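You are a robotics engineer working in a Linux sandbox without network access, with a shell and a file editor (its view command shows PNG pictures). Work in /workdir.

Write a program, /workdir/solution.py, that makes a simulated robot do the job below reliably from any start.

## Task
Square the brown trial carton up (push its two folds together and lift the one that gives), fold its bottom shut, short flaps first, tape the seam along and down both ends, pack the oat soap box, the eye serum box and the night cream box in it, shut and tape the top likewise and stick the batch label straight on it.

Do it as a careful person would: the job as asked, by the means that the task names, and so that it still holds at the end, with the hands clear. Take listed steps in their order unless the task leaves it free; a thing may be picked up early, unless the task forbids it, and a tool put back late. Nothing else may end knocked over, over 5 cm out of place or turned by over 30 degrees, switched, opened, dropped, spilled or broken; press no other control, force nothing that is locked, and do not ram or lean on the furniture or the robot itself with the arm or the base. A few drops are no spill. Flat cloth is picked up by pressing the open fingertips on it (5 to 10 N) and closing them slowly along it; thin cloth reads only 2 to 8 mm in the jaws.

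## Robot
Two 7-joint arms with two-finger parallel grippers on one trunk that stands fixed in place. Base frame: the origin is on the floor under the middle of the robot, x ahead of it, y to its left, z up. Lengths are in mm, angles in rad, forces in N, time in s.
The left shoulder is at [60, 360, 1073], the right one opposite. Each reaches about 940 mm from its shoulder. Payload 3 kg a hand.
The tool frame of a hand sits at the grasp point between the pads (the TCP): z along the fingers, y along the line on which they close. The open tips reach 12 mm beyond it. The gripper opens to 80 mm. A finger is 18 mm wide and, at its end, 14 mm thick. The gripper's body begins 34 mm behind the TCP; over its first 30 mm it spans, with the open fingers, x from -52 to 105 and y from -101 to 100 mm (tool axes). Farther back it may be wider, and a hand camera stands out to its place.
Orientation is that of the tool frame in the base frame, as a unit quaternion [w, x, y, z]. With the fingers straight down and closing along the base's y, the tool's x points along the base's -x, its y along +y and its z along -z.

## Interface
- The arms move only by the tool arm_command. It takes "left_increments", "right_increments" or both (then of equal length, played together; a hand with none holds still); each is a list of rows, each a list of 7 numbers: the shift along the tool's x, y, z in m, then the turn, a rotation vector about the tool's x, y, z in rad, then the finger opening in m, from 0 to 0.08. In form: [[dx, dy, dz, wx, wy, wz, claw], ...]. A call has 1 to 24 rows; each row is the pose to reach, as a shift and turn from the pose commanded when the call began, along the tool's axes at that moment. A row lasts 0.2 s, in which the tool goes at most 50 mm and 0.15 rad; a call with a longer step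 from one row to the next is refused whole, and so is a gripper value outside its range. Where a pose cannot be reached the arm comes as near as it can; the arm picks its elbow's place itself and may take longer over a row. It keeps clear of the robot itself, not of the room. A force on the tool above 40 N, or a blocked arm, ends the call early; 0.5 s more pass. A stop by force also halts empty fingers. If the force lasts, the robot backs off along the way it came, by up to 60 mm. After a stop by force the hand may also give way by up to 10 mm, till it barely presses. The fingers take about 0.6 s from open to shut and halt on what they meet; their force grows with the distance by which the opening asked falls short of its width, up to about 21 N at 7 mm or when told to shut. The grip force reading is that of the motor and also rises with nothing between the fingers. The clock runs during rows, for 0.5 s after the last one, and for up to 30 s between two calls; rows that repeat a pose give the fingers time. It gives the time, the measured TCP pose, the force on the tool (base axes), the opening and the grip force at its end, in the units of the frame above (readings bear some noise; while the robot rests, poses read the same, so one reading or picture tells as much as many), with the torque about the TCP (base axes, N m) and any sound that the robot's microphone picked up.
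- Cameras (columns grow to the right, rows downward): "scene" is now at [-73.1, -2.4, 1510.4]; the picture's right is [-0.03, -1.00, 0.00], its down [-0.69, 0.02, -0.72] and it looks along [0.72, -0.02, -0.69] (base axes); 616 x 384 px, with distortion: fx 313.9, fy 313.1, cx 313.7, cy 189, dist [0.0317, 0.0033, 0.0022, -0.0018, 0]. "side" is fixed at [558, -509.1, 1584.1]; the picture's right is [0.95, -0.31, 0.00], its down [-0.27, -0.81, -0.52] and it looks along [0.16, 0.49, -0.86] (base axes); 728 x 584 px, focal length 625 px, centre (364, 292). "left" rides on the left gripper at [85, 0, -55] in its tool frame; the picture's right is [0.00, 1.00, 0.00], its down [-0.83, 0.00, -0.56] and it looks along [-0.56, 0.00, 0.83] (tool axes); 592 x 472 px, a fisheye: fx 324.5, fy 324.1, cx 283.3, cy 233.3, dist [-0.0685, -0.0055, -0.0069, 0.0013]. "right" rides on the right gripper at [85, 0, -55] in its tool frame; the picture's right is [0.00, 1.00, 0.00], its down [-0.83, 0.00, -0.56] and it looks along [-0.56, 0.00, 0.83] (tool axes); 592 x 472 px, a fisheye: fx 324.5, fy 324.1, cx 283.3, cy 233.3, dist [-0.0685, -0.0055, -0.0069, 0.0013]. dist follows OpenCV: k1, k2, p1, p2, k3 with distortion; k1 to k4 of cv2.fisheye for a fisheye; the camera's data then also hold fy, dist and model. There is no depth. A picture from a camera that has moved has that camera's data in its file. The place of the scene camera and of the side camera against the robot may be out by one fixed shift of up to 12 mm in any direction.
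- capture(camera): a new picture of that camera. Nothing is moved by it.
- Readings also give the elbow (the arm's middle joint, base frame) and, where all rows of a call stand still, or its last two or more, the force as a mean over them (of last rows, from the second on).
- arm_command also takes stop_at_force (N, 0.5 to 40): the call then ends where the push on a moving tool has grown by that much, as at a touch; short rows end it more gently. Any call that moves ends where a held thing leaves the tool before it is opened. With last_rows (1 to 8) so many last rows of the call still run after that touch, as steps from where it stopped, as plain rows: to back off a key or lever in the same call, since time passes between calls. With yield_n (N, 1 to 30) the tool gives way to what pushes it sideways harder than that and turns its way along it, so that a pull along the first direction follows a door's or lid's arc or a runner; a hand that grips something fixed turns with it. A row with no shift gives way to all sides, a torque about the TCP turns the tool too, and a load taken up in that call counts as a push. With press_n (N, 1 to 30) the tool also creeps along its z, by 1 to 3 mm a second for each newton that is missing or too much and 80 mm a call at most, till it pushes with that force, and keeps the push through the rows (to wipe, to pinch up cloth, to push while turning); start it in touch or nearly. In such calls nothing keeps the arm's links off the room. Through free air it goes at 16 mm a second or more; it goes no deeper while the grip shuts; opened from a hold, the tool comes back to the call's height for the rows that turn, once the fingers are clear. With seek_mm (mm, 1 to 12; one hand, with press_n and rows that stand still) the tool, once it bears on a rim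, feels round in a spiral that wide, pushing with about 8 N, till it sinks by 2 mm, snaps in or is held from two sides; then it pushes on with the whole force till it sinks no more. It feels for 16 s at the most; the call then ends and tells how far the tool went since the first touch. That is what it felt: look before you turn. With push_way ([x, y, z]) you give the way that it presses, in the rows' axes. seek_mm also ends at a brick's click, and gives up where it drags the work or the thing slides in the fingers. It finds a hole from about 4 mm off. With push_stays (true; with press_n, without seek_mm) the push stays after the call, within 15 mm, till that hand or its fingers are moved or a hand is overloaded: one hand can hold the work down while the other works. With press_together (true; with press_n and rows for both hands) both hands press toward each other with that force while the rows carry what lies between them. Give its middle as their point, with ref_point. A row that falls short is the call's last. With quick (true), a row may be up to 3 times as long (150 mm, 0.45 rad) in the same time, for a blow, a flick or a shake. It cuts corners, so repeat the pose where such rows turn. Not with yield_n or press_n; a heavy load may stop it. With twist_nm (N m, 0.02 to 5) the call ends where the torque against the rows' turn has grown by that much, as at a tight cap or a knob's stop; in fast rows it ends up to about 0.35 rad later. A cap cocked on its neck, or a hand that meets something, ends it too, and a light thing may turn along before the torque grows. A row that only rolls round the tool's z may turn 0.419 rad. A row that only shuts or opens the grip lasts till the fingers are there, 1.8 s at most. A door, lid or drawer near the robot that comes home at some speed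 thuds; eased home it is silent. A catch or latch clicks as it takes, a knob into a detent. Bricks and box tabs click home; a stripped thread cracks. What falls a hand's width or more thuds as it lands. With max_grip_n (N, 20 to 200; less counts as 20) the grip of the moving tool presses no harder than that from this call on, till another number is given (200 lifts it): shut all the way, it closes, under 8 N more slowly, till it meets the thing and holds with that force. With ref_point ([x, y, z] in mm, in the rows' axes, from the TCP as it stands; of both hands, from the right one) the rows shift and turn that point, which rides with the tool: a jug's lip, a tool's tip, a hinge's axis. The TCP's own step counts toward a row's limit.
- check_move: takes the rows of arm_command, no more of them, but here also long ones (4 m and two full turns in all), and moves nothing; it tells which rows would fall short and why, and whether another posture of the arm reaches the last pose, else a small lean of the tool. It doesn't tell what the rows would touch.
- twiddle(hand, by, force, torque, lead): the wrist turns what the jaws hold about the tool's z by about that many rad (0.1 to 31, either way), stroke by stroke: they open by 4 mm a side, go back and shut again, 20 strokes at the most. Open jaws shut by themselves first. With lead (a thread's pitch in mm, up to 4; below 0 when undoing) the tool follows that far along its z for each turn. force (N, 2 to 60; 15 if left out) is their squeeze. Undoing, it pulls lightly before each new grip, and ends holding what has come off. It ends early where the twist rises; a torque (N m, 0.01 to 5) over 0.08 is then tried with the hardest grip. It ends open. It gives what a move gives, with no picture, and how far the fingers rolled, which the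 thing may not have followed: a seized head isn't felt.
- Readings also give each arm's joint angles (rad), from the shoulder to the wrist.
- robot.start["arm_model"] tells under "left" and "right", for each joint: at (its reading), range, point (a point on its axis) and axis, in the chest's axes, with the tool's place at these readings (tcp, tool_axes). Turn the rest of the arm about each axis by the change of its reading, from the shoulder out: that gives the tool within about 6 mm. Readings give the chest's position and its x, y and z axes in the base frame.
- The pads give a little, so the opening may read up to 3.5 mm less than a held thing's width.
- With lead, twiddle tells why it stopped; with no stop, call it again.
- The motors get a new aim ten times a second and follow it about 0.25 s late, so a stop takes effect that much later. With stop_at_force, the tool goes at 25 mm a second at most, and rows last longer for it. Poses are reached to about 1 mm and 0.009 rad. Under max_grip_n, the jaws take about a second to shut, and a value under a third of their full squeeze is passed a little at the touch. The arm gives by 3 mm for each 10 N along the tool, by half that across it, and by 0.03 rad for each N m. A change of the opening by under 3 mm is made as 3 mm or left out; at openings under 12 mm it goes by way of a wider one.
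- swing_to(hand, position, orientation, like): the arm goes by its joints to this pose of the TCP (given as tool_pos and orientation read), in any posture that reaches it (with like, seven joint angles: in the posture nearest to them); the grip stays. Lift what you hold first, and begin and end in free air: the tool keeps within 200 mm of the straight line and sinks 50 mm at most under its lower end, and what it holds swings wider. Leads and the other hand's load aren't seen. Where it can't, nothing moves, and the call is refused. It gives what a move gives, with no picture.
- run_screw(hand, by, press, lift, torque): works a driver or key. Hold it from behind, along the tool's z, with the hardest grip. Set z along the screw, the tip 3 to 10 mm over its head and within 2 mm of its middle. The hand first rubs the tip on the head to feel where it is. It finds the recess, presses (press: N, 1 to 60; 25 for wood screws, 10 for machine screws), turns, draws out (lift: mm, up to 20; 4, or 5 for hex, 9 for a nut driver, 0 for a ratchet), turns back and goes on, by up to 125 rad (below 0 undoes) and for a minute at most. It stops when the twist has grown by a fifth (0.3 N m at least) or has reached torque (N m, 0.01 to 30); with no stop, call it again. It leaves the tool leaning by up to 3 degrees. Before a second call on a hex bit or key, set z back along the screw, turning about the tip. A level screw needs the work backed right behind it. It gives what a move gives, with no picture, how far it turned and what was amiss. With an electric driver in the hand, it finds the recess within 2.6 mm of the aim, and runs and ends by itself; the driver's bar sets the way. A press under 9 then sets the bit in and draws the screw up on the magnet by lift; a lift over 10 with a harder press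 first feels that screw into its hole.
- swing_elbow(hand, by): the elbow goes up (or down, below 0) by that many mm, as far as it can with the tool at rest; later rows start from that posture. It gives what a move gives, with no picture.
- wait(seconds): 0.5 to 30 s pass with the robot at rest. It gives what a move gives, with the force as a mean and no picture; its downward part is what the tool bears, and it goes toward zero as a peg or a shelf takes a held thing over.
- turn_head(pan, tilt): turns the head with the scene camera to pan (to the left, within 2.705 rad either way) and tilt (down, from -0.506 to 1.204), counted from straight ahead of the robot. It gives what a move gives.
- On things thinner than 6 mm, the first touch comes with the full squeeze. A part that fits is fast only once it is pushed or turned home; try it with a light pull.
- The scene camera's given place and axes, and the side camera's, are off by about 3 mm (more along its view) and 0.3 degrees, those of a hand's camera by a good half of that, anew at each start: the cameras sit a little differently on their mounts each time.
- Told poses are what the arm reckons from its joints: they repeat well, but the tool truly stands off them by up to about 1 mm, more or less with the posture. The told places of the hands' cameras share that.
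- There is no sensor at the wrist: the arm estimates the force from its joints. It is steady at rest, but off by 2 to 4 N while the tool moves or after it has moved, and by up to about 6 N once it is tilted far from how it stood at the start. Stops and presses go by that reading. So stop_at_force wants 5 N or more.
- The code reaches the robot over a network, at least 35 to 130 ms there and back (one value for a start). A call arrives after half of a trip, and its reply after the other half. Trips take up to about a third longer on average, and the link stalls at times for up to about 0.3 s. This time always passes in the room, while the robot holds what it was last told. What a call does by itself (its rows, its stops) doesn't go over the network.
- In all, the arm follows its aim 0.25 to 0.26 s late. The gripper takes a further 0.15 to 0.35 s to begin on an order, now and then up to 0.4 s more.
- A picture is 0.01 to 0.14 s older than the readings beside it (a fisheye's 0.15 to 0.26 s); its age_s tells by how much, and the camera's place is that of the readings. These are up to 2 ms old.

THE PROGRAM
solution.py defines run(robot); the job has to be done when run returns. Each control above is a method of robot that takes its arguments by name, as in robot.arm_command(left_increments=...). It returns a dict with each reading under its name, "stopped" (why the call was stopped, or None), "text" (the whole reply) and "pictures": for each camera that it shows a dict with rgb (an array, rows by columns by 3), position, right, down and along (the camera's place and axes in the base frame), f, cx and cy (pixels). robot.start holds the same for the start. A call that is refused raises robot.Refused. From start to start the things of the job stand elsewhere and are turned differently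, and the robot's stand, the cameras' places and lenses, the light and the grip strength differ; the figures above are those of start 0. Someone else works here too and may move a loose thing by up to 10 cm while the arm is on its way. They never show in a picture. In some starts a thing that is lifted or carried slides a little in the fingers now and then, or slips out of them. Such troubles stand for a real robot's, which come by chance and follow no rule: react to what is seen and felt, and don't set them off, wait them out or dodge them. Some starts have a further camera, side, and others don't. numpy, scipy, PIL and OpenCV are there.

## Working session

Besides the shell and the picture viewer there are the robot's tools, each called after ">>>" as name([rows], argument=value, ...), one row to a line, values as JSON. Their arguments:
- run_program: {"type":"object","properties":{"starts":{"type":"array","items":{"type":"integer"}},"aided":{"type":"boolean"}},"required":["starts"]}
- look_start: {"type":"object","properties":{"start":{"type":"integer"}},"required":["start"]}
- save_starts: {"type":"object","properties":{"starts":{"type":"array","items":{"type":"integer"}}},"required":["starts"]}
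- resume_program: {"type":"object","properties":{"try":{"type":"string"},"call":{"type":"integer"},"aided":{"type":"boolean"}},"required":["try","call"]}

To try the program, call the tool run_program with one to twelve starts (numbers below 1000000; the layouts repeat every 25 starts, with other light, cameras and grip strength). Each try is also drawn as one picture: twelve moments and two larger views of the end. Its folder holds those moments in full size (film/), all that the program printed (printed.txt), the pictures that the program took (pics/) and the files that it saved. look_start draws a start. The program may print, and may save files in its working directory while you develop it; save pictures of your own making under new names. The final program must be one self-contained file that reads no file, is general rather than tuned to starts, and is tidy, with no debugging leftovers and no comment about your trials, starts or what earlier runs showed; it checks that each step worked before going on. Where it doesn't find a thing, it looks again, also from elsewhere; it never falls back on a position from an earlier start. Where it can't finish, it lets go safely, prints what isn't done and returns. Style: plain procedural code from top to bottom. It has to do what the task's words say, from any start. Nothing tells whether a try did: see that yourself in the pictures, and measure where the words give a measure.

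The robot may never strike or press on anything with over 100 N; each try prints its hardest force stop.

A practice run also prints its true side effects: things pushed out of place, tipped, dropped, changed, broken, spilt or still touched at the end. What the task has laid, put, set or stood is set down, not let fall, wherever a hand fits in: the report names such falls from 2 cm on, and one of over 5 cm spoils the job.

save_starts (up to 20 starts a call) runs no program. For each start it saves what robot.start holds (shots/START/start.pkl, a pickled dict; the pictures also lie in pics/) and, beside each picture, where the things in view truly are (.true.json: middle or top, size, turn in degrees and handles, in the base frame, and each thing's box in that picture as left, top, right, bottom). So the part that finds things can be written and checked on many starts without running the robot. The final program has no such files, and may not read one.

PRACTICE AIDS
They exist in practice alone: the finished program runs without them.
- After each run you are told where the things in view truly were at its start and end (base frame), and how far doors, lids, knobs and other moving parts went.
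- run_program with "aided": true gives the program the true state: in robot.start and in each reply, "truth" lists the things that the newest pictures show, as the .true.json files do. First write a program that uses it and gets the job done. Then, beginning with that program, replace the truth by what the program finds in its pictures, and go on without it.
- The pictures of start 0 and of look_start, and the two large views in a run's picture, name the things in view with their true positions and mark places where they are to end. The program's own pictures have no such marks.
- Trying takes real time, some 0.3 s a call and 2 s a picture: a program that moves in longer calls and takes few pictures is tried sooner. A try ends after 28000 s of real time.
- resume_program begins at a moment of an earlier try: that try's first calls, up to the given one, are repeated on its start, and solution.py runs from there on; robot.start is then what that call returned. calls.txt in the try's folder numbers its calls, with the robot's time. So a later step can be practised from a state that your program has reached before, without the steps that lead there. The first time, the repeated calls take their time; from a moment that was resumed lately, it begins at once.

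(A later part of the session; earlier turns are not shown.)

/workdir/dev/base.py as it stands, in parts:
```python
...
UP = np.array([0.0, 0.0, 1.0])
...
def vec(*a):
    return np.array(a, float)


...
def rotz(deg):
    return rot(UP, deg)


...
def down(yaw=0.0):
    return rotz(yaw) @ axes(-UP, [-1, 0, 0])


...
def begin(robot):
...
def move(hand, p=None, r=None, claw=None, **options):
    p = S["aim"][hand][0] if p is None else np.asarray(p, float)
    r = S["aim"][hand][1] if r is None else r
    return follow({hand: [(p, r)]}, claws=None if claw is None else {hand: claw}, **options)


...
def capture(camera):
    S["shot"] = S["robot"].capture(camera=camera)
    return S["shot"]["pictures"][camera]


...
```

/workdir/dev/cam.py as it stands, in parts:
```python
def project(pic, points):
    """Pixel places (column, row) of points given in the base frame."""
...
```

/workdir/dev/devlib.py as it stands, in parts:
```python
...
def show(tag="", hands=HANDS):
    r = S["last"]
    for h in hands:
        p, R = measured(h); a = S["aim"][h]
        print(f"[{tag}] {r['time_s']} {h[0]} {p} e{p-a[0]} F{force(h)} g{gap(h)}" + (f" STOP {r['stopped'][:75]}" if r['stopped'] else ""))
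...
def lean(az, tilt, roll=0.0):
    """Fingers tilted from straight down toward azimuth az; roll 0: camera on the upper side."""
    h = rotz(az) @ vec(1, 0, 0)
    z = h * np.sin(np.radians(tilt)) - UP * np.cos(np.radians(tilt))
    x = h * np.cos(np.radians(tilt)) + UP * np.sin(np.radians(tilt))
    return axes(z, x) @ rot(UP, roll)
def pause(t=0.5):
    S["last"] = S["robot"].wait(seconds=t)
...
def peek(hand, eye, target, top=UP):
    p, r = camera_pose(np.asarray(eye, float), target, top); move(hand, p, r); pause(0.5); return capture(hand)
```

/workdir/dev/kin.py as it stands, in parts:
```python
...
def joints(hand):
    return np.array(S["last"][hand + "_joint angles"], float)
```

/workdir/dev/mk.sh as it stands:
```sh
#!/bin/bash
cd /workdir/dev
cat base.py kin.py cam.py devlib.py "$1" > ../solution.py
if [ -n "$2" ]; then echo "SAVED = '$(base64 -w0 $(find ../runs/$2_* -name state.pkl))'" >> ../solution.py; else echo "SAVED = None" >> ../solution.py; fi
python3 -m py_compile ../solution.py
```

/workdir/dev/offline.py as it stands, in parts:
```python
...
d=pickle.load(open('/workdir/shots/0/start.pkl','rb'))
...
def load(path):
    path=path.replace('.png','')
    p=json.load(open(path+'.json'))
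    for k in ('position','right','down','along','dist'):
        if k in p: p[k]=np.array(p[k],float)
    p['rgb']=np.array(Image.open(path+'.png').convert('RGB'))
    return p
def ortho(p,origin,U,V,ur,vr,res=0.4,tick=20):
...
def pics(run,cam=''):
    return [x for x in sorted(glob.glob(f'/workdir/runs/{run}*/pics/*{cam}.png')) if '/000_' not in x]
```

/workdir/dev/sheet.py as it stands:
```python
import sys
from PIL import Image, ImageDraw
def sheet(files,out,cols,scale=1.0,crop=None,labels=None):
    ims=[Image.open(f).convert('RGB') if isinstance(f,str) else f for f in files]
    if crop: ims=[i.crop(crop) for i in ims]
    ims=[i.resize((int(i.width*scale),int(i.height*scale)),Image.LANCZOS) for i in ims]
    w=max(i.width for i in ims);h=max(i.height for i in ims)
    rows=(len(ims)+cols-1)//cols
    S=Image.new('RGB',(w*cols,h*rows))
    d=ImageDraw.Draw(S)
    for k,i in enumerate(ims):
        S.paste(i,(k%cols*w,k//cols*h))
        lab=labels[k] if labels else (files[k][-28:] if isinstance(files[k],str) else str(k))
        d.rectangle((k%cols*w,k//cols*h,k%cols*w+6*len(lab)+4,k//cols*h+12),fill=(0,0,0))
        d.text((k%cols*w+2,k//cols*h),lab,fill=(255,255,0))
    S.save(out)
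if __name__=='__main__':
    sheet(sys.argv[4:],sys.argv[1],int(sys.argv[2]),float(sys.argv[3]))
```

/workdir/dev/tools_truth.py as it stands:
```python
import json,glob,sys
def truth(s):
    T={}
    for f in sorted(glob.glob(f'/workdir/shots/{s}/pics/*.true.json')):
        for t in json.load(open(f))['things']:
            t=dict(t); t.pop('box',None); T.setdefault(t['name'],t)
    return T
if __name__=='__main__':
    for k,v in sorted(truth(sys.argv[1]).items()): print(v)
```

>>> resume_program(try="034_start2", call=228, aided=true)

```text
start 2: the program ran to its end; ended at 468 s after 30 calls; force stops 0; side effects: tc carton back bottom is still touched; tc carton front bottom is still touched; picture: runs/038_start2/film.png
truly, at the start (base frame, mm): brown trial carton middle [735.0, 105.0, 732.0], turned -90.0 degrees; oat soap box middle [617.0, -418.0, 745.0], turned -3.0 degrees; brown trial carton inside top [690.0, 105.0, 808.0], turned -90.0 degrees; eye serum box middle [833.0, -316.0, 747.0], turned 118.0 degrees; night cream box middle [730.0, -294.0, 750.0], turned 59.0 degrees; batch label middle [675.0, 315.0, 805.0], turned -90.0 degrees; brown trial carton left bottom flap middle [650.0, 140.0, 738.0], turned to 0.0 degrees (shut 90.0, open 0.0); brown trial carton front bottom flap middle [646.0, 105.0, 732.0], turned to 0.0 degrees (shut 90.0, open 0.0); label feeder middle [701.0, 315.0, 767.0], turned -90.0 degrees; brown trial carton left wall middle [735.0, 140.0, 738.0], turned to 2.0 degrees (shut 90.0, open 0.0); brown trial carton back bottom flap middle [646.0, -45.0, 741.0], turned to 0.0 degrees (shut 90.0, open 0.0); brown trial carton right bottom flap middle [650.0, -80.0, 734.0], turned to -0.0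 degrees (shut 90.0, open 0.0); brown trial carton back wall middle [735.0, -45.0, 741.0], turned to 178.0 degrees (shut 90.0, open 0.0); brown trial carton left top flap middle [820.0, 140.0, 738.0], turned to 0.0 degrees (shut 90.0, open 0.0); brown trial carton front top flap middle [824.0, 105.0, 732.0], turned to 0.0 degrees (shut 90.0, open 0.0)
truly, at the end (base frame, mm): brown trial carton middle [668.0, 46.0, 856.0], turned -134.0 degrees; oat soap box middle [617.0, -418.0, 745.0], turned -3.0 degrees; brown trial carton inside top [724.0, -7.0, 901.0], turned -134.0 degrees; eye serum box middle [790.0, -450.0, 747.0], turned -90.0 degrees; night cream box middle [700.0, -500.0, 750.0], turned 90.0 degrees; batch label middle [667.0, 340.0, 805.0], turned -102.0 degrees; brown trial carton right bottom flap middle [671.0, -63.0, 895.0], turned to 102.2 degrees (shut 90.0, open 0.0); brown trial carton right wall middle [645.0, -89.0, 856.0], turned to 88.1 degrees (shut 90.0, open 0.0); brown trial carton back bottom flap middle [748.0, -37.0, 907.0], turned to 90.5 degrees (shut 90.0, open 0.0); brown trial carton front bottom flap middle [696.0, 20.0, 907.0], turned to 90.4 degrees (shut 90.0, open 0.0); brown trial carton back wall middle [776.0, -63.0, 856.0], turned to 91.9 degrees (shut 90.0, open 0.0); brown trial carton left bottom flap middle [772.0, 45.0, 902.0], turned to 91.9 degrees (shut 90.0, open 0.0); brown trial carton right top flap middle [644.0, -89.0, 772.0], turned to -0.0 degrees (shut 90.0, open 0.0); brown trial carton left wall middle [799.0, 72.0, 856.0], turned to 88.1 degrees (shut 90.0, open 0.0); brown trial carton front top flap middle [669.0, 46.0, 768.0], turned to 1.1 degrees (shut 90.0, open 0.0); brown trial carton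 left top flap middle [799.0, 72.0, 772.0], turned to 0.0 degrees (shut 90.0, open 0.0)
truly, parts that move: brown trial carton left bottom flap turns from 90 (shut) to 0 (open) degrees: 0 at the start, 0 to 91.9 on the way, 91.9 at the end; brown trial carton front bottom flap turns from 90 (shut) to 0 (open) degrees: 0 at the start, 0 to 90.4 on the way, 90.4 at the end; brown trial carton left wall turns from 90 (shut) to 0 (open) degrees: 2 at the start, 2 to 88.1 on the way, 88.1 at the end; brown trial carton back bottom flap turns from 90 (shut) to 0 (open) degrees: 0 at the start, 0 to 90.5 on the way, 90.5 at the end; brown trial carton right bottom flap turns from 90 (shut) to 0 (open) degrees: -0 at the start, -0 to 102.2 on the way, 102.2 at the end; brown trial carton back wall turns from 90 (shut) to 0 (open) degrees: 178 at the start, 91.9 to 178 on the way, 91.9 at the end; brown trial carton left top flap turns from 90 (shut) to 0 (open) degrees: 0 at the start, 0 to 0 on the way, 0 at the end; brown trial carton front top flap turns from 90 (shut) to 0 (open) degrees: 0 at the start, 0 to 1.2 on the way, 1.1 at the end
 45 [ 21.6  -0.4 938.3] F [-2.7 -1.5 -6.3] gap 22.1 R [-1.9 -3.4 18.3] None
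   ** 418.3 heard: rip
 45 [ 18.2  -0.2 920.5] F [-3.4 -1.8 -2. ] gap 21.8 R [-1.2 -3.4 17.8] None
   ** 422.5 heard: rip, rip
 50 [112.7   1.8 919. ] F [-1.7 -2.4  0.2] gap 21.8 R [-1.1 -3.4 17.9] None
30 55 [120.    1.  913.5] F [-2.5  0.2 -4.8] gap 22.1 R [-1.6 -3.5 18.2] None
60 60 [122.9   0.5 911.2] F [-1.3 -1.4 -4.4] gap 22.1 R [-1.9 -3.7 18.6] None
   ** 426.6 heard: rip
90 65 [126.    1.1 904.7] F [-0.2 -0.6 -5.3] gap 22.1 R [-1.6 -4.  18.2] None
15 65 [126.    0.5 889.1] F [-0.  -1.3 -5.3] gap 22.1 R [-1.5 -3.9 17.9] None
30 65 [125.9   0.3 874.5] F [ 1.3 -0.5 -4. ] gap 22.1 R [-1.6 -3.4 17.7] None
50 65 [125.8   0.  854.4] F [ 0.  -1.5 -4.6] gap 22.1 R [-2.  -3.4 18.5] None
     bb=90 bt=1 bw=92 fb=90 ft=1 lb=92 rb=102 rt=-0 rw=88 | C [668.0, 46.0, 856.0] y-134 t90 | inside [724.0, -7.0, 901.0] y-134 tNone
cut 55 [125.7   0.4 857.1] F [-2.3 -1.8 -4.8] gap 22.1 R [-1.5 -3.5 18.3] None
cut 50 [125.9   0.9 857.7] F [-1.3 -0.7 -5.3] gap 22.1 R [-1.4 -3.6 18. ] None
cut 45 [125.5   1.8 859. ] F [-0.6 -1.  -5.8] gap 22.1 R [-1.3 -3.8 18.1] None
   ** 435.8 heard: snap
cut 40 [126.3   1.4 859. ] F [-0.6 -2.4 -4.8] gap 22.1 R [-1.6 -3.2 18.6] None
cut 35 [126.8   0.8 857.7] F [ 1.3 -0.8 -5.4] gap 22.1 R [-1.9 -3.6 18.4] None
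cut 30 [127.2   1.5 858.9] F [ 1.4 -1.4 -4.8] gap 22.4 R [-2.4 -3.8 19.1] None
off 30 [139.2   0.3 858.2] F [-3.2 -0.4 -5.9] gap 22.4 R [-1.7 -3.4 18.6] None
off 30 [158.8   0.9 868.3] F [-2.9 -2.1 -5.9] gap 22.4 R [-1.7 -3.7 18.4] None
```

```bash
cd /workdir/dev; python3 - <<'E'
exec(open('offline.py').read())
f=pics('038'); print([x.split('/')[-1] for x in f])
C=vec(722.5,-9,0); s=rotz(46)@vec(1,0,0); m=np.cross(UP,s)
p=load(f[-1])
a=Image.fromarray(p['rgb']); b=ortho(p,C+s*113,m,UP,(-100,100),(930,720),0.45)
im=Image.new('RGB',(a.width+b.width,a.height)); im.paste(a,(0,0)); im.paste(b,(a.width,0)); im.save('/tmp/a.png')
E
ls ../runs/038*/
```

```text
['295_side.png', '316_left.png']
calls.txt
film
film.png
pics
printed.txt
solution.py
state.pkl
```

View /tmp/a.png

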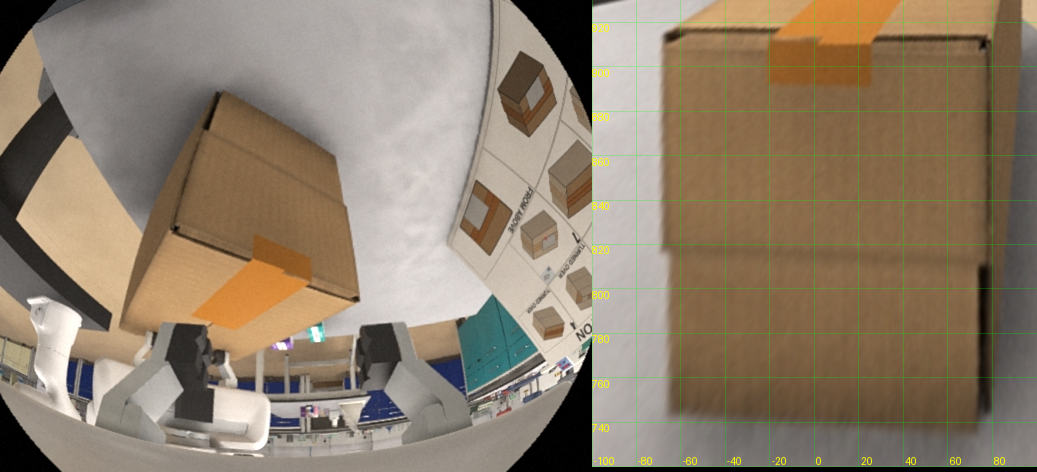

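```bash
cd /workdir/dev; python3 - <<'E'
exec(open('offline.py').read())
f=pics('038')
C=vec(722.5,-9,0); s=rotz(46)@vec(1,0,0); m=np.cross(UP,s)
p=load(f[-1]); d=p['position']-C; print(d@s,d@m,d[2],{k:v for k,v in p.items() if k!='rgb'})
k=3
im=Image.fromarray(p['rgb']).resize((592*k,472*k),Image.BICUBIC); dr=ImageDraw.Draw(im)
for a in (-113,113):
  for b in (-78,78):
    for z in (730,805.5,908.5):
        u,v=(project(p,C+s*a+m*b+UP*z)+.5)*k; dr.ellipse((u-3,v-3,u+3,v+3),fill=(255,0,0))
im.crop((300,220,1150,1050)).save('/tmp/a.png')
E
```

```text
259.2904534500837 102.75850694541062 1020.2 {'position': array([ 828.7,  248.9, 1020.2]), 'right': array([ 0.99, -0.16, -0.  ]), 'down': array([-0.1 , -0.61,  0.79]), 'along': array([-0.13, -0.78, -0.62]), 'f': 324.5, 'cx': 283.3, 'cy': 233.3, 'fy': 324.1, 'dist': array([-0.07, -0.01, -0.01,  0.  ]), 'model': 'fisheye', 'age_s': 0.206}
```

View /tmp/a.png

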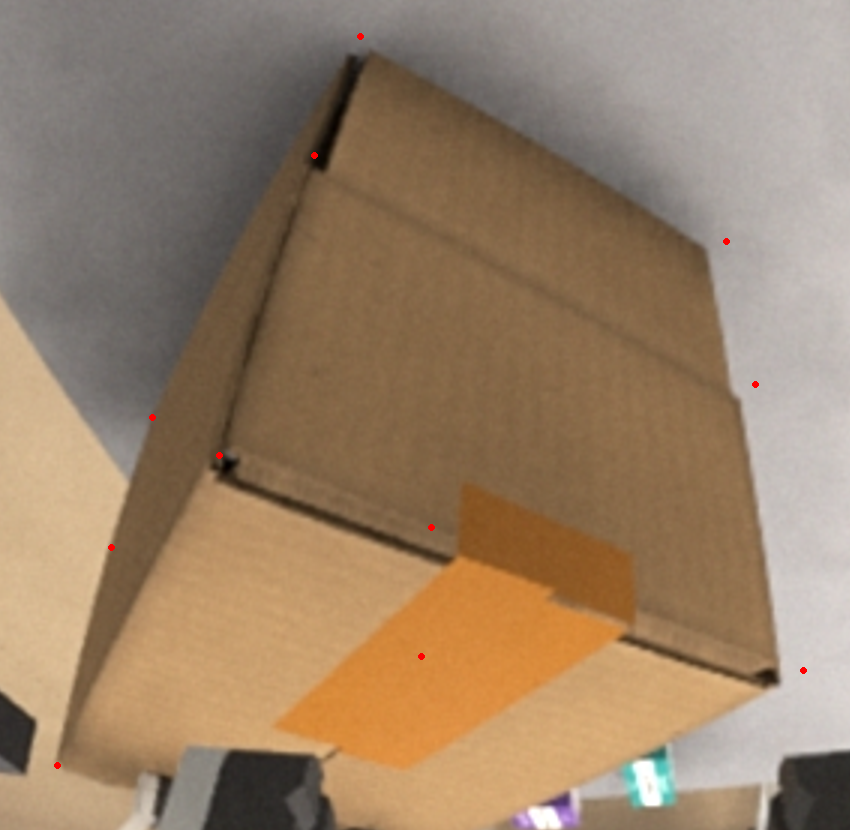

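```bash
cd /workdir/dev; python3 - <<'E'
exec(open('offline.py').read())
a=Image.open('/workdir/runs/036_start2/pics/334_side.png').crop((30,10,310,330)).rotate(-50,Image.BICUBIC,expand=True)
a=a.resize((a.width*3,a.height*3),Image.LANCZOS)
b=Image.open('/workdir/runs/038_start2/pics/316_left.png').crop((440,20,592,380)).rotate(90,Image.BICUBIC,expand=True)
b=b.resize((b.width*3,b.height*3),Image.LANCZOS)
im=Image.new('RGB',(a.width,a.height//1+0)); im.paste(a,(0,0)); im=im.crop((100,250,1200,1000)); im.save('/tmp/a.png'); b.save('/tmp/b.png')
E
ls /workdir/runs/*/pics/*left.png | wc -l; ls /tmp/*.png
```

```text
36
/tmp/a.png
/tmp/b.png
```

View /tmp/a.png

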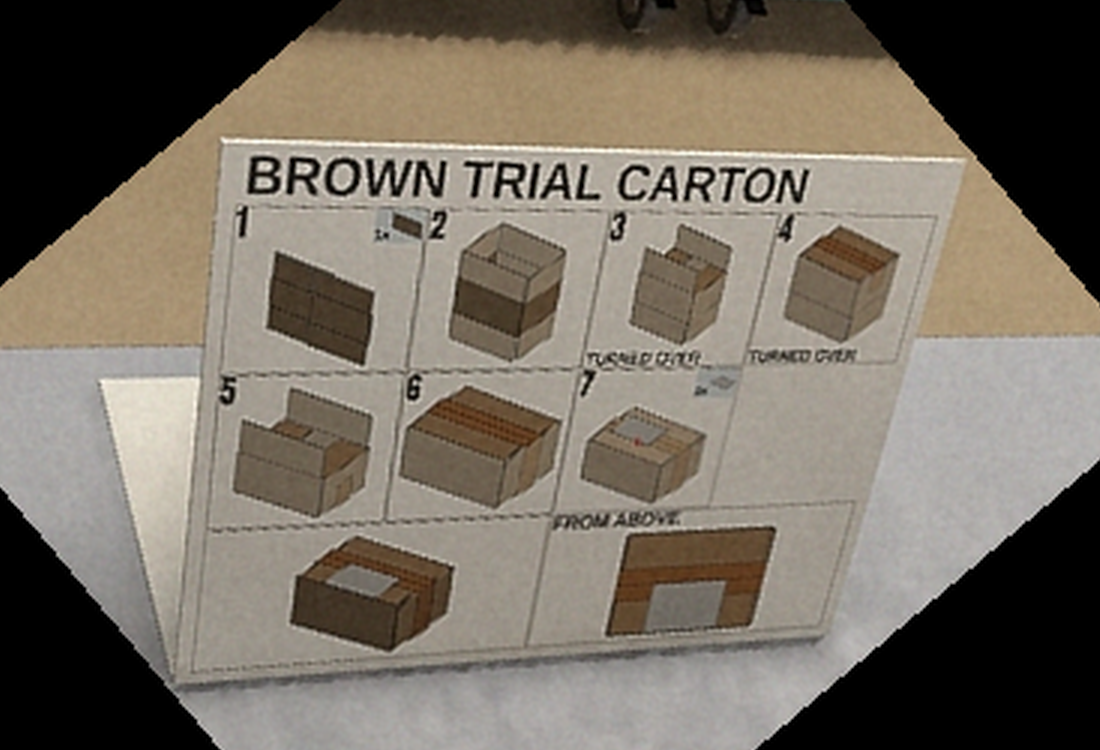

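```bash
cd /workdir/dev
python3 - <<'E'
exec(open('offline.py').read())
from tools_truth import truth
W=[]
for s in range(25):
    p=load(f'/workdir/shots/{s}/pics/000_scene.png')
    im=ortho(p,vec(0,0,730),[0,1,0],[1,0,0],(900,-600),(1300,500),4.0,200)
    ImageDraw.Draw(im).text((150,180),f"start {s}",fill=(255,0,0)); W.append(im)
w,h=W[0].size
im=Image.new('RGB',(w*5,h*5))
for i,a in enumerate(W): im.paste(a,(w*(i%5),h*(i//5)))
im.save('/tmp/a.png'); print(im.size)
for s in range(25):
    T=truth(s); g=lambda n:(T[n].get('centre') or T[n].get('top'))[:2]+[T[n]['yaw']] if n in T else None
    f=lambda n:' '.join(f'{v:4.0f}' for v in g(n)) if g(n) else '      -       '
    print(f'{s:2d}','| cart',f('brown trial carton'),'| feed',f('label feeder'),'| soap',f('oat soap box'),'| ser',f('eye serum box'),'| cr',f('night cream box'))
E
```

```text
(1875, 1000)
 0 | cart  735  105  -90 | feed  701  315  -90 | soap  609 -346  164 | ser  826 -206 -142 | cr  751 -374  -60
 1 | cart       -        | feed  677  451  -82 | soap  753 -102  145 | ser  587  -91  -91 | cr  623 -198  135
 2 | cart  735  105  -90 | feed  701  315  -90 | soap  617 -418   -3 | ser  833 -316  118 | cr  730 -294   59
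 3 | cart       -        | feed  751  350  -87 | soap  664 -316   43 | ser  795 -206   50 | cr  770 -316  -54
 4 | cart  704  299 -104 | feed  722  503  -94 | soap  752 -198   66 | ser  802  -38   96 | cr  671  -24   63
 5 | cart  682   85  -76 | feed  704  302  -94 | soap  796 -223  121 | ser  793 -347 -157 | cr  609 -287  179
 6 | cart  649  132  -83 | feed  736  343  -87 | soap  705 -218  170 | ser  660 -355   44 | cr  872 -130   46
 7 | cart  714  208  -89 | feed  739  451  -94 | soap  626 -235  -31 | ser  840 -171  -99 | cr  629 -118 -146
 8 | cart       -        | feed  701  365  -90 | soap  692 -361   23 | ser  720 -165   89 | cr  816 -144   92
 9 | cart  682   62  -86 | feed  745  303 -101 | soap  732 -362  148 | ser  864 -295  161 | cr  681 -264  -44
10 | cart  735  255  -90 | feed  701  465  -90 | soap  820  -60  -92 | ser  759 -195  -42 | cr  643 -265  -14
11 | cart  735  305  -90 | feed  701  515  -90 | soap  692 -212   38 | ser  817  -70  119 | cr  639  -77   87
12 | cart       -        | feed  783  456  -93 | soap  674  -72  146 | ser  587  -73  -93 | cr  644 -243 -134
13 | cart  765  289  -98 | feed  772  505  -80 | soap  745 -102   95 | ser  662 -113  -67 | cr  671 -235  131
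14 | cart  699   92  -84 | feed  739  310  -93 | soap  766 -399  -45 | ser  888 -244   36 | cr  671 -263 -152
15 | cart       -        | feed  701  315  -90 | soap  674 -360   79 | ser  793 -276  153 | cr  590 -219  -57
16 | cart  735  155  -90 | feed  701  365  -90 | soap  608 -355  178 | ser  777 -164  -48 | cr  655 -265  -57
17 | cart       -        | feed  711  403  -96 | soap  672 -334 -108 | ser  762 -128   15 | cr  761 -213  150
18 | cart  735  255  -90 | feed  701  465  -90 | soap  668 -141   93 | ser  698 -275  -57 | cr  583 -252  109
19 | cart  727  301  -80 | feed  705  500  -89 | soap  643 -246 -155 | ser  791  -22  -38 | cr  616  -84  -18
20 | cart  655  301  -81 | feed  678  508  -88 | soap  682  -10 -157 | ser  864   -2 -134 | cr  713 -260  -39
21 | cart  735  105  -90 | feed  701  315  -90 | soap  614 -282  171 | ser  643 -421  178 | cr  766 -235   35
22 | cart  715  129  -94 | feed  785  351  -81 | soap  690 -330 -150 | ser  912 -115  -17 | cr  750 -194  -76
23 | cart  710  165  -80 | feed  664  361  -89 | soap  726 -355 -102 | ser  716 -160  171 | cr  784 -244   94
24 | cart  713  156  -98 | feed  690  398 -101 | soap  733 -326 -107 | ser  913 -180 -142 | cr  626 -127  -83
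```

View /tmp/a.png

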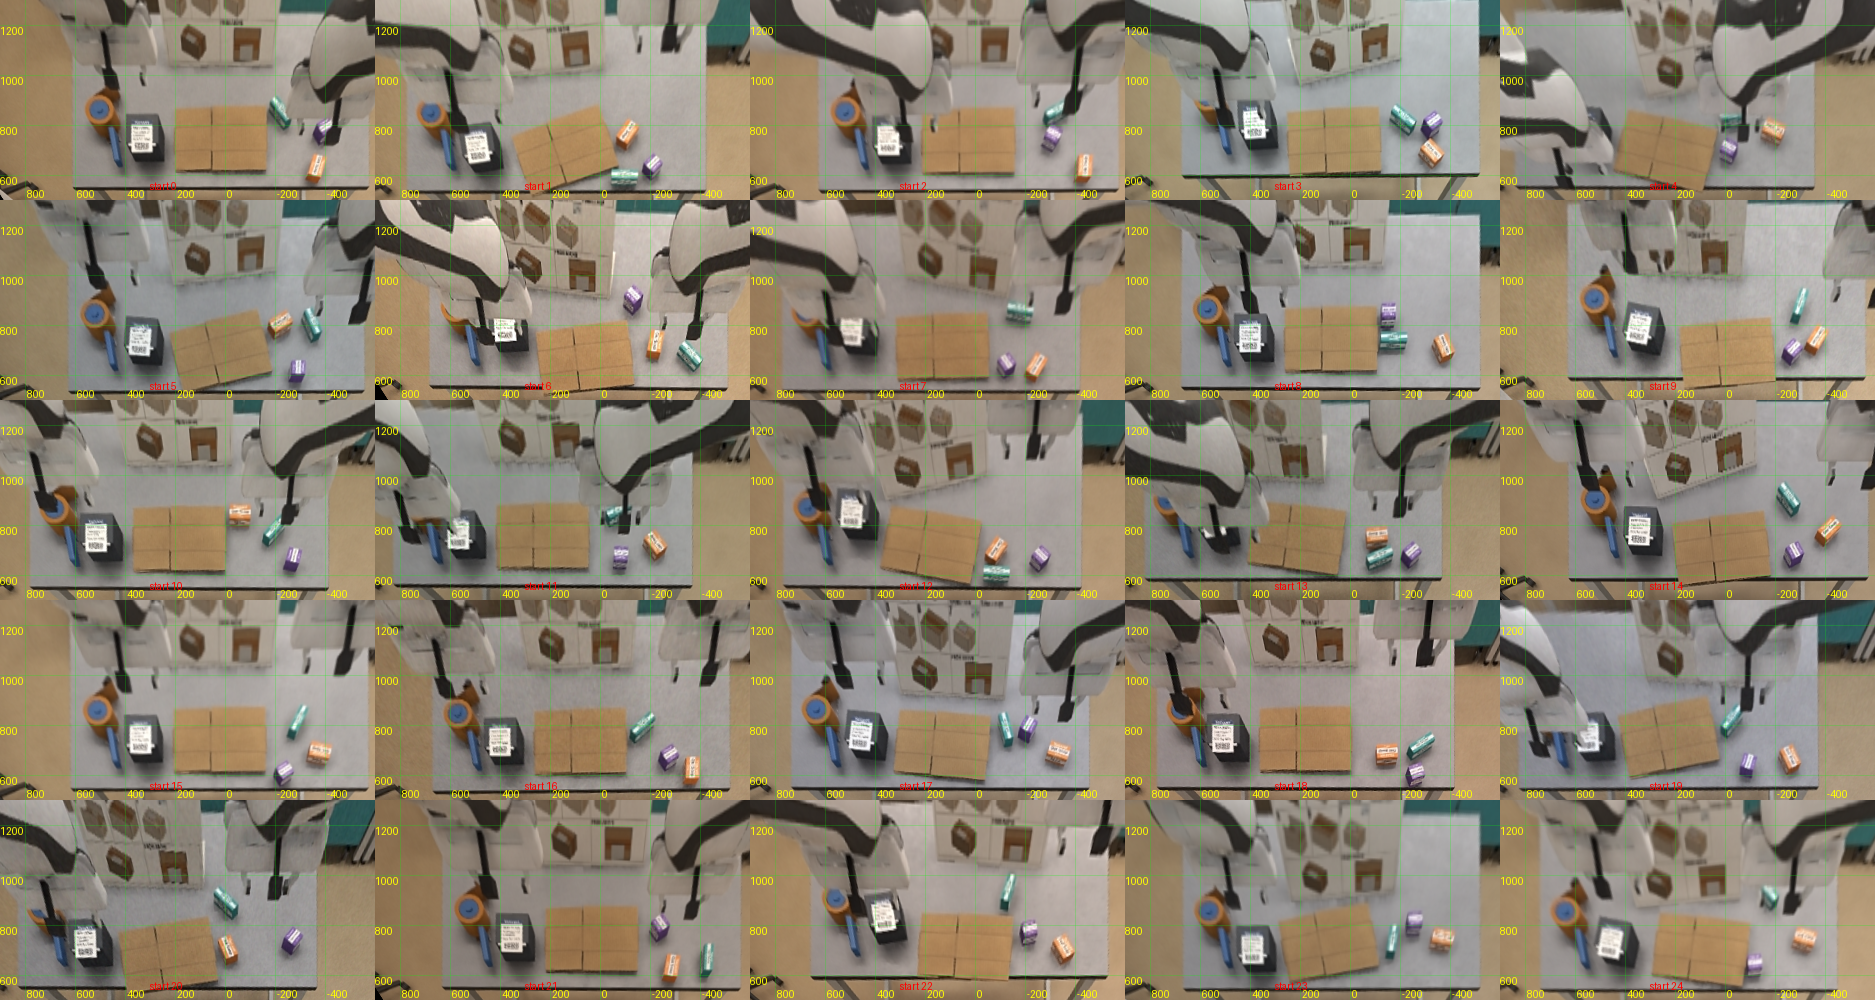

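```bash
cd /workdir/runs; for r in 012 014 015 020 021 022 026 027 028 030; do echo "=== $r"; sed -n '/^def run(robot)/,$p' ${r}_start2/solution.py | cut -c1-230; done
```

```text
=== 012
def run(robot):
    begin(robot)
    tmove_box("night cream box", (700, -500))
    tmove_box("eye serum box", (790, -450), 90)
    move("left", [735, 100, 900], down(0), claw=80)
    descend("left", 754)
    shift("left", [-50, -140, 0], step=10, press_n=8); sync("left"); show("drag", ["left"])
    shift("left", [0, 0, 120]); capture("side"); ang()
    c, yaw = carton()
    x, y = c[:2]
    RL = lean(-90, 15, 180)
    RR = lean(90, 15, 0)
    move("left", [x, y + 130, 900], down(0), claw=0)
    move("left", [x, y + 130, 900], RL)
    descend("left", 744); show("table", ["left"])
    shift("left", [0, 0, 1.5]); shift("left", [0, -8, 0], step=5); show("stop", ["left"])
    move("right", [x-50, y - 260 - 25, 900], down(0), claw=0)
    move("right", [x, y - 260 - 25, 900], RR)
    descend("right", 744); show("table", ["right"])
    shift("right", [0, 0, 1.5])
    shift("right", [0, 45, 0], stop_at_force=6); show("touch"); capture("side"); ang()
    p0 = S["aim"]["right"][0]
    for a in (5, 10, 20, 30):
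        p = S["aim"]["right"][0].copy(); p[2] = p0[2] + 150 * np.sin(np.radians(a))
        move("right", p, step=2, press_n=6, push_way=push_way("right", [0,1,0])); sync("right"); show(f"a{a}"); capture("side"); ang()
=== 014
def run(robot):
    begin(robot)
    capture("side"); c, yaw = carton()
    x, y = c[:2]
    RL = lean(-90, 0, 180)
    RR = lean(90, 0, 0)
    move("left", [x, y + 130, 900], down(0), claw=0)
    move("left", [x, y + 130, 900], RL)
    descend("left", 744); show("table", ["left"])
    shift("left", [0, 0, 0.5]); shift("left", [0, -8, 0], step=5); show("stop", ["left"])
    move("right", [x-50, y - 260 - 25, 900], down(0), claw=0)
    move("right", [x, y - 260 - 25, 900], RR)
    descend("right", 744); show("table", ["right"])
    shift("right", [0, 0, 1.5])
    shift("right", [0, 45, 0], stop_at_force=6); show("touch"); capture("side"); ang()
    for n, dz in ((8, 3), (12, 0), (16, 0), (20, 0), (25, 0), (30, 0)):
        p = S["aim"]["right"][0] + [0, 0, dz]
        follow({"right": [(p, S["aim"]["right"][1])] * 6}, step=2, press_n=n, push_way=push_way("right", [0,1,0])); sync("right"); show(f"n{n}"); capture("side"); ang()
        if tru()["brown trial carton left wall"]["now"] > 4: break
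    for k in range(4):
        p = S["aim"]["right"][0] + [0, 0, 12]
        move("right", p, step=2, press_n=n, push_way=push_way("right", [0,1,0])); sync("right"); show(f"up"); capture("side"); ang()
=== 015
def run(robot):
    begin(robot)
    S["claw"].update(left=0, right=0)
    for k in range(3):
        p = S["aim"]["right"][0] + [0, 5, 14]
        move("right", p, step=3, press_n=12, push_way=push_way("right", [0,1,0])); sync("right"); show(f"up"); capture("side"); ang()
    sync("left")
    shift("right", [0, -60, 0], step=5); capture("side"); ang("released"); pause(3); show(); capture("side"); ang("3s")
    shift("right", [0, -30, 60]); shift("left", [0, 30, 0]); shift("left", [0, 0, 150]); pause(5); capture("side"); ang(); capture("scene")
=== 020
def run(robot):
    begin(robot)
    S["claw"].update(left=0, right=0)
    yL = 92; x = 686
    def poses(th):
        t = min(48, max(0, (th - 41) * 1.1)); a = np.radians(th)
        R = lean(-90, t, 180)
        h = 18 * np.sin(np.radians(t)) + 1.5
        tip = vec(x, yL - 2 - (h / np.tan(a) if t else 0), 730 + h)
        L = (tip - R @ vec(-9, 0, 12), R)
        Rr = (vec(x, yL - 223 - 150 * np.cos(a) - 9 + 3, 732 + 150 * np.sin(a) + 8 - 15 * min(1, (th - 41) / 49)), lean(90, 0, 0))
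        return L, Rr
    for a, b in ((41, 60), (60, 80), (80, 97)):
        P = [poses(t) for t in np.linspace(a, b, 8)]
        follow({"left": [p[0] for p in P], "right": [p[1] for p in P]}, step=10); show(b); capture("side"); ang()
    capture("scene")
    shift("right", [0, -90, 0], step=10); capture("side"); ang("released"); show()
=== 021
def run(robot):
    begin(robot)
    S["claw"].update(left=0, right=0)
    shift("right", [0, -70, 0], step=10); capture("side"); ang("released"); show()
    shift("left", [0, 40, 10], step=10);  capture("side"); ang("released"); show()
    pause(10); capture("side"); ang("10s")
    follow({"left": [(vec(640, 200, 900), down(0))], "right": [(vec(640, -330, 900), down(0))]}); capture("scene"); capture("side"); ang()
=== 022
def run(robot):
    begin(robot)
    S["claw"].update(left=0, right=0)
    yL = 89; x = 690
    def pose(th):
        a = np.radians(th)
        return (vec(x, yL - 223 - 150 * np.cos(a) - 9, 732 + 150 * np.sin(a) - 6), lean(90, 0, 0))
    move("left", [520, 100, 900], lean(0, 50, 180)); move("left", [530, -30, 775]); move("left", [582, -30, 765], step=15)
    move("left", [582, -30, 735], stop_at_force=6); shift("left", [0, 0, -3]); show("hold", ["left"])
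    move("right", pose(40)[0] + [0, -20, 60], lean(90, 0, 0)); move("right", pose(49)[0] + [0, -30, 0])
    at = 45
    for th, wait in ((90, 0), (90, 20), (117, 0), (117, 20), (140, 0), (140, 20)):
        follow({"right": [pose(t) for t in np.linspace(at, th, 12)]}, step=15); pause(0.5); show(th, ["right"]); capture("side"); ang()
        if wait: pause(wait); show(th, ["right"])
        follow({"right": [pose(t) for t in np.linspace(th, at, 12)]}, step=15); capture("side"); ang("released")
    show()
=== 026
def run(robot):
    begin(robot)
    S["claw"].update(left=50, right=50)
    c, u = vec(709, 8.5, 809), unit([-22, 222, 0])
    off = np.cross(u, UP) * -20 + [0, 0, 40]
    m = c + off
    both([clasp(m + [0, 0, 10], u, -35, 135), clasp(m, u, -35, 135)], step=20); show("by")
    both([clasp(m, u, -35, 109.5)], step=5); show("squeeze")
    goal = vec(700 + 40, 0, 730 + 125.5 + 20)
    path = [clasp(m + [0, 0, 20], u, -35, 109.5)]
    for t in np.linspace(0, 1, 10)[1:]:
        p = m + (goal - m) * t; p[2] += 20 + 55 * np.sin(np.pi * t)
        path.append(clasp(p, unit(u + (vec(0, 1, 0) - u) * t), -35 + 90 * t, 109.5))
    both(path, step=12, turn=0.08); show("turned"); capture("side"); ang(); print(joints("left"), joints("right"))
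    both([clasp(goal, vec(0, 1, 0), 55, 109.5)], step=6); show("down"); capture("side"); ang()
    both([clasp(goal, vec(0, 1, 0), 55, 140)], step=8); both([clasp(goal + [0, 0, 100], vec(0, 1, 0), 0, 200)]); print(tube()); ang()
=== 027
def run(robot):
    begin(robot)
    S["claw"].update(left=40, right=0)
    follow({"left": [(vec(620, 200, 1050), down(-60))], "right": [(vec(680, -250, 1050), down(90))]})
    move("left", [623, 1, 1030], down(-90)); move("left", [623, 1, 975], step=15); grip("left", 0); show("grip", ["left"])
    C = vec(710, 0, 0); s = rotz(45) @ vec(1, 0, 0); m = np.cross(UP, s); H = 907.5
    move("left", C + m * 77 + [0, 0, 975.5], down(-135), step=10, turn=0.08); grip("left", 40); shift("left", [0, 0, 60]); print(tube()); ang()
    S["claw"].update(left=0, right=0)
    both([pair(C, m, 100, H + 110, 25, -8)]); both([pair(C, m, 60, H + 100, 25, -8)]); show("in"); print(joints("left"), joints("right"))
    both([pair(C, m, 60, H + 55, 25, -8)], step=15)
    both([pair(C, m, 66 + 55 * np.sin(b), H + 2 + 55 * np.cos(b), 25, -8) for b in np.radians(np.linspace(0, 80, 9))], step=10); show("spread"); capture("side"); ang(); pause(2)
    both([pair(C, m, 110, H + 110, 25, -8)]); capture("side"); ang("rel"); capture("scene")
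=== 028
def run(robot):
    begin(robot)
    S["claw"].update(left=0, right=0)
    c, s = tube(); C = c * [1, 1, 0]; m = np.cross(UP, s); H = 907.5; h = 903.5
    mid = unit(s + m)
    both([pair(C, mid, 130, H + 110, 0, 10), pair(C, s, 132, H + 100, -12, 25)]); show("in"); print(joints("left"), joints("right"))
    both([pair(C, s, 130, h + 50, -12, 25)], step=15)
    arc = lambda r, b, z0, r0: (r0 + 9 - r * np.sin(np.radians(b)), z0 + 2 + r * np.cos(np.radians(b)))
    both([pair(C, s, *arc(50, b, h, 112), -12, 25) for b in np.linspace(0, 90, 9)], step=10); show("90"); capture("side"); ang()
    both([pair(C, s, 62, h - 15, -12, 25), pair(C, s, 66, h - 35, -12, 25)], step=10); show("135"); capture("side"); ang(); pause(4)
    both([pair(C, s, 70, H + 110, -12, 25)]); capture("side"); ang("rel")
    both([pair(C, mid, 150, H + 110, 0, 10), pair(C, m, 150, H + 100, 25, -12)]); capture("side"); capture("scene"); ang()
    both([pair(C, m, 155, H + 25, 25, -12)], step=15); show("out")
    both([pair(C, m, 62, H + 35, 25, -12)], step=10); show("in"); capture("side"); ang()
    both([pair(C, m, 56, H + 12, 25, -12)], step=10); show("down"); capture("side"); ang(); pause(3)
    both([pair(C, m, 100, H + 130, 25, -12)]); capture("side"); ang("rel"); capture("scene")
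=== 030
def run(robot):
    begin(robot)
    S["claw"].update(left=0, right=0)
    c, s = tube(); C = c * [1, 1, 0]; m = np.cross(UP, s); H = 907.5; h = 903.5
    for r in (80, 86, 92, 97):
        both([pair(C, s, 62, h + 40, -8, 8)]); both([pair(C, s, 62, h - 15, -8, 8), pair(C, s, 68, h - 32, -8, 8), pair(C, s, r, h - 32, -8, 8)], step=8); pause(2); show(r); capture("side"); ang()
        both([pair(C, s, 64, h - 25, -8, 8), pair(C, s, 64, h + 40, -8, 8)], step=15); capture("side"); ang("rel")
```

```bash
cd /workdir/dev
cat > e11.py <<'E'
def run(robot):
    begin(robot)
    move("left", [560, 315, 1000], down(0))
    peek("left", vec(520, 315, 900), vec(640, 315, 805), -UP)
    move("left", [560, 315, 1000], down(0))
    move("left", [600, 150, 1000], down(90))
    peek("left", vec(630, 130, 880), vec(660, 315, 800), -UP)
    move("left", [600, 150, 1000], down(90))
    move("left", [500, 315, 1000], down(0))
    R = lean(0, 55, 90)
    print(move("left", [520, 315, 900], R)); show("a", ["left"]); print(joints("left"))
    print(move("left", [590, 315, 830], R, claw=40, step=15)); pause(); capture("left"); capture("side")
E
./mk.sh e11.py
```

```text
(no output)
```

>>> run_program(starts=[0], aided=true)

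```text
start 0: the program ran to its end; ended at 25 s after 16 calls; force stops 0; side effects: none; picture: runs/039_start0/film.png
truly, at the start (base frame, mm): brown trial carton middle [735.0, 105.0, 732.0], turned -90.0 degrees; oat soap box middle [609.0, -346.0, 745.0], turned 164.0 degrees; brown trial carton inside top [690.0, 105.0, 808.0], turned -90.0 degrees; eye serum box middle [826.0, -206.0, 747.0], turned -142.0 degrees; night cream box middle [751.0, -374.0, 750.0], turned -60.0 degrees; batch label middle [675.0, 315.0, 805.0], turned -90.0 degrees; label feeder middle [701.0, 315.0, 767.0], turned -90.0 degrees; brown trial carton left bottom flap middle [650.0, 140.0, 738.0], turned to 0.0 degrees (shut 90.0, open 0.0); brown trial carton left wall middle [735.0, 140.0, 738.0], turned to 2.0 degrees (shut 90.0, open 0.0); brown trial carton front bottom flap middle [646.0, 105.0, 732.0], turned to 0.0 degrees (shut 90.0, open 0.0); blue tape gun middle [764.0, 469.0, 759.0], turned 10.0 degrees; brown trial carton left top flap middle [820.0, 140.0, 738.0], turned to 0.0 degrees (shut 90.0, open 0.0); brown trial carton right bottom flap middle [650.0, -80.0, 734.0], turned to -0.0 degrees (shut 90.0, open 0.0); brown trial carton back bottom flap middle [646.0, -45.0, 741.0], turned to 0.0 degrees (shut 90.0, open 0.0); brown trial carton front top flap middle [824.0, 105.0, 732.0], turned to 0.0 degrees (shut 90.0, open 0.0); brown trial carton right wall middle [735.0, -80.0, 734.0], turned to 2.0 degrees (shut 90.0, open 0.0)
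truly, at the end (base frame, mm): brown trial carton middle [735.0, 105.0, 732.0], turned -90.0 degrees; oat soap box middle [609.0, -346.0, 745.0], turned 164.0 degrees; brown trial carton inside top [690.0, 105.0, 808.0], turned -90.0 degrees; eye serum box middle [826.0, -206.0, 747.0], turned -142.0 degrees; night cream box middle [751.0, -374.0, 750.0], turned -60.0 degrees; batch label middle [675.0, 315.0, 805.0], turned -90.0 degrees; label feeder middle [701.0, 315.0, 767.0], turned -90.0 degrees; brown trial carton left bottom flap middle [650.0, 140.0, 738.0], turned to 0.0 degrees (shut 90.0, open 0.0); brown trial carton front bottom flap middle [646.0, 105.0, 732.0], turned to 0.0 degrees (shut 90.0, open 0.0); brown trial carton left wall middle [735.0, 140.0, 738.0], turned to 2.0 degrees (shut 90.0, open 0.0); blue tape gun middle [764.0, 469.0, 759.0], turned 10.0 degrees; brown trial carton left top flap middle [820.0, 140.0, 738.0], turned to 0.0 degrees (shut 90.0, open 0.0); brown trial carton front top flap middle [824.0, 105.0, 732.0], turned to 0.0 degrees (shut 90.0, open 0.0); brown trial carton right bottom flap middle [650.0, -80.0, 734.0], turned to -0.0 degrees (shut 90.0, open 0.0); brown trial carton back bottom flap middle [646.0, -45.0, 741.0], turned to 0.0 degrees (shut 90.0, open 0.0); brown trial carton back wall middle [735.0, -45.0, 741.0], turned to 178.0 degrees (shut 90.0, open 0.0)
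truly, parts that move: brown trial carton left bottom flap turns from 90 (shut) to 0 (open) degrees: 0 at the start, 0 to 0 on the way, 0 at the end; brown trial carton left wall turns from 90 (shut) to 0 (open) degrees: 2 at the start, 2 to 2 on the way, 2 at the end; brown trial carton front bottom flap turns from 90 (shut) to 0 (open) degrees: 0 at the start, 0 to 0 on the way, 0 at the end; brown trial carton left top flap turns from 90 (shut) to 0 (open) degrees: 0 at the start, 0 to 0 on the way, 0 at the end; brown trial carton right bottom flap turns from 90 (shut) to 0 (open) degrees: -0 at the start, -0 to -0 on the way, -0 at the end; brown trial carton back bottom flap turns from 90 (shut) to 0 (open) degrees: 0 at the start, 0 to 0 on the way, 0 at the end; brown trial carton front top flap turns from 90 (shut) to 0 (open) degrees: 0 at the start, 0 to 0 on the way, 0 at the end; brown trial carton right wall turns from 90 (shut) to 0 (open) degrees: 2 at the start, 2 to 2 on the way, 2 at the end
None
[a] 21.9 l [520.2 314.4 899.3] e[ 0.2 -0.6 -0.7] F[-0.7  3.3  2.8] g80.0
[-1.3 -0.8  1.7  2.6  2.8  0.5 -0.4]
None
```

```bash
cd /workdir/dev; python3 - <<'E'
exec(open('offline.py').read())
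f=pics('039'); print([x.split('/')[-1] for x in f])
sheet(f[-4:],'/tmp/a.png',2,1.1)
E
cat ../runs/039*/calls.txt | tail -5
```

```text
['004_left.png', '011_left.png', '018_left.png', '019_side.png']
12 21.9 s arm_command
13 24.1 s arm_command
14 25.1 s wait
15 25.2 s capture
16 25.3 s capture
```

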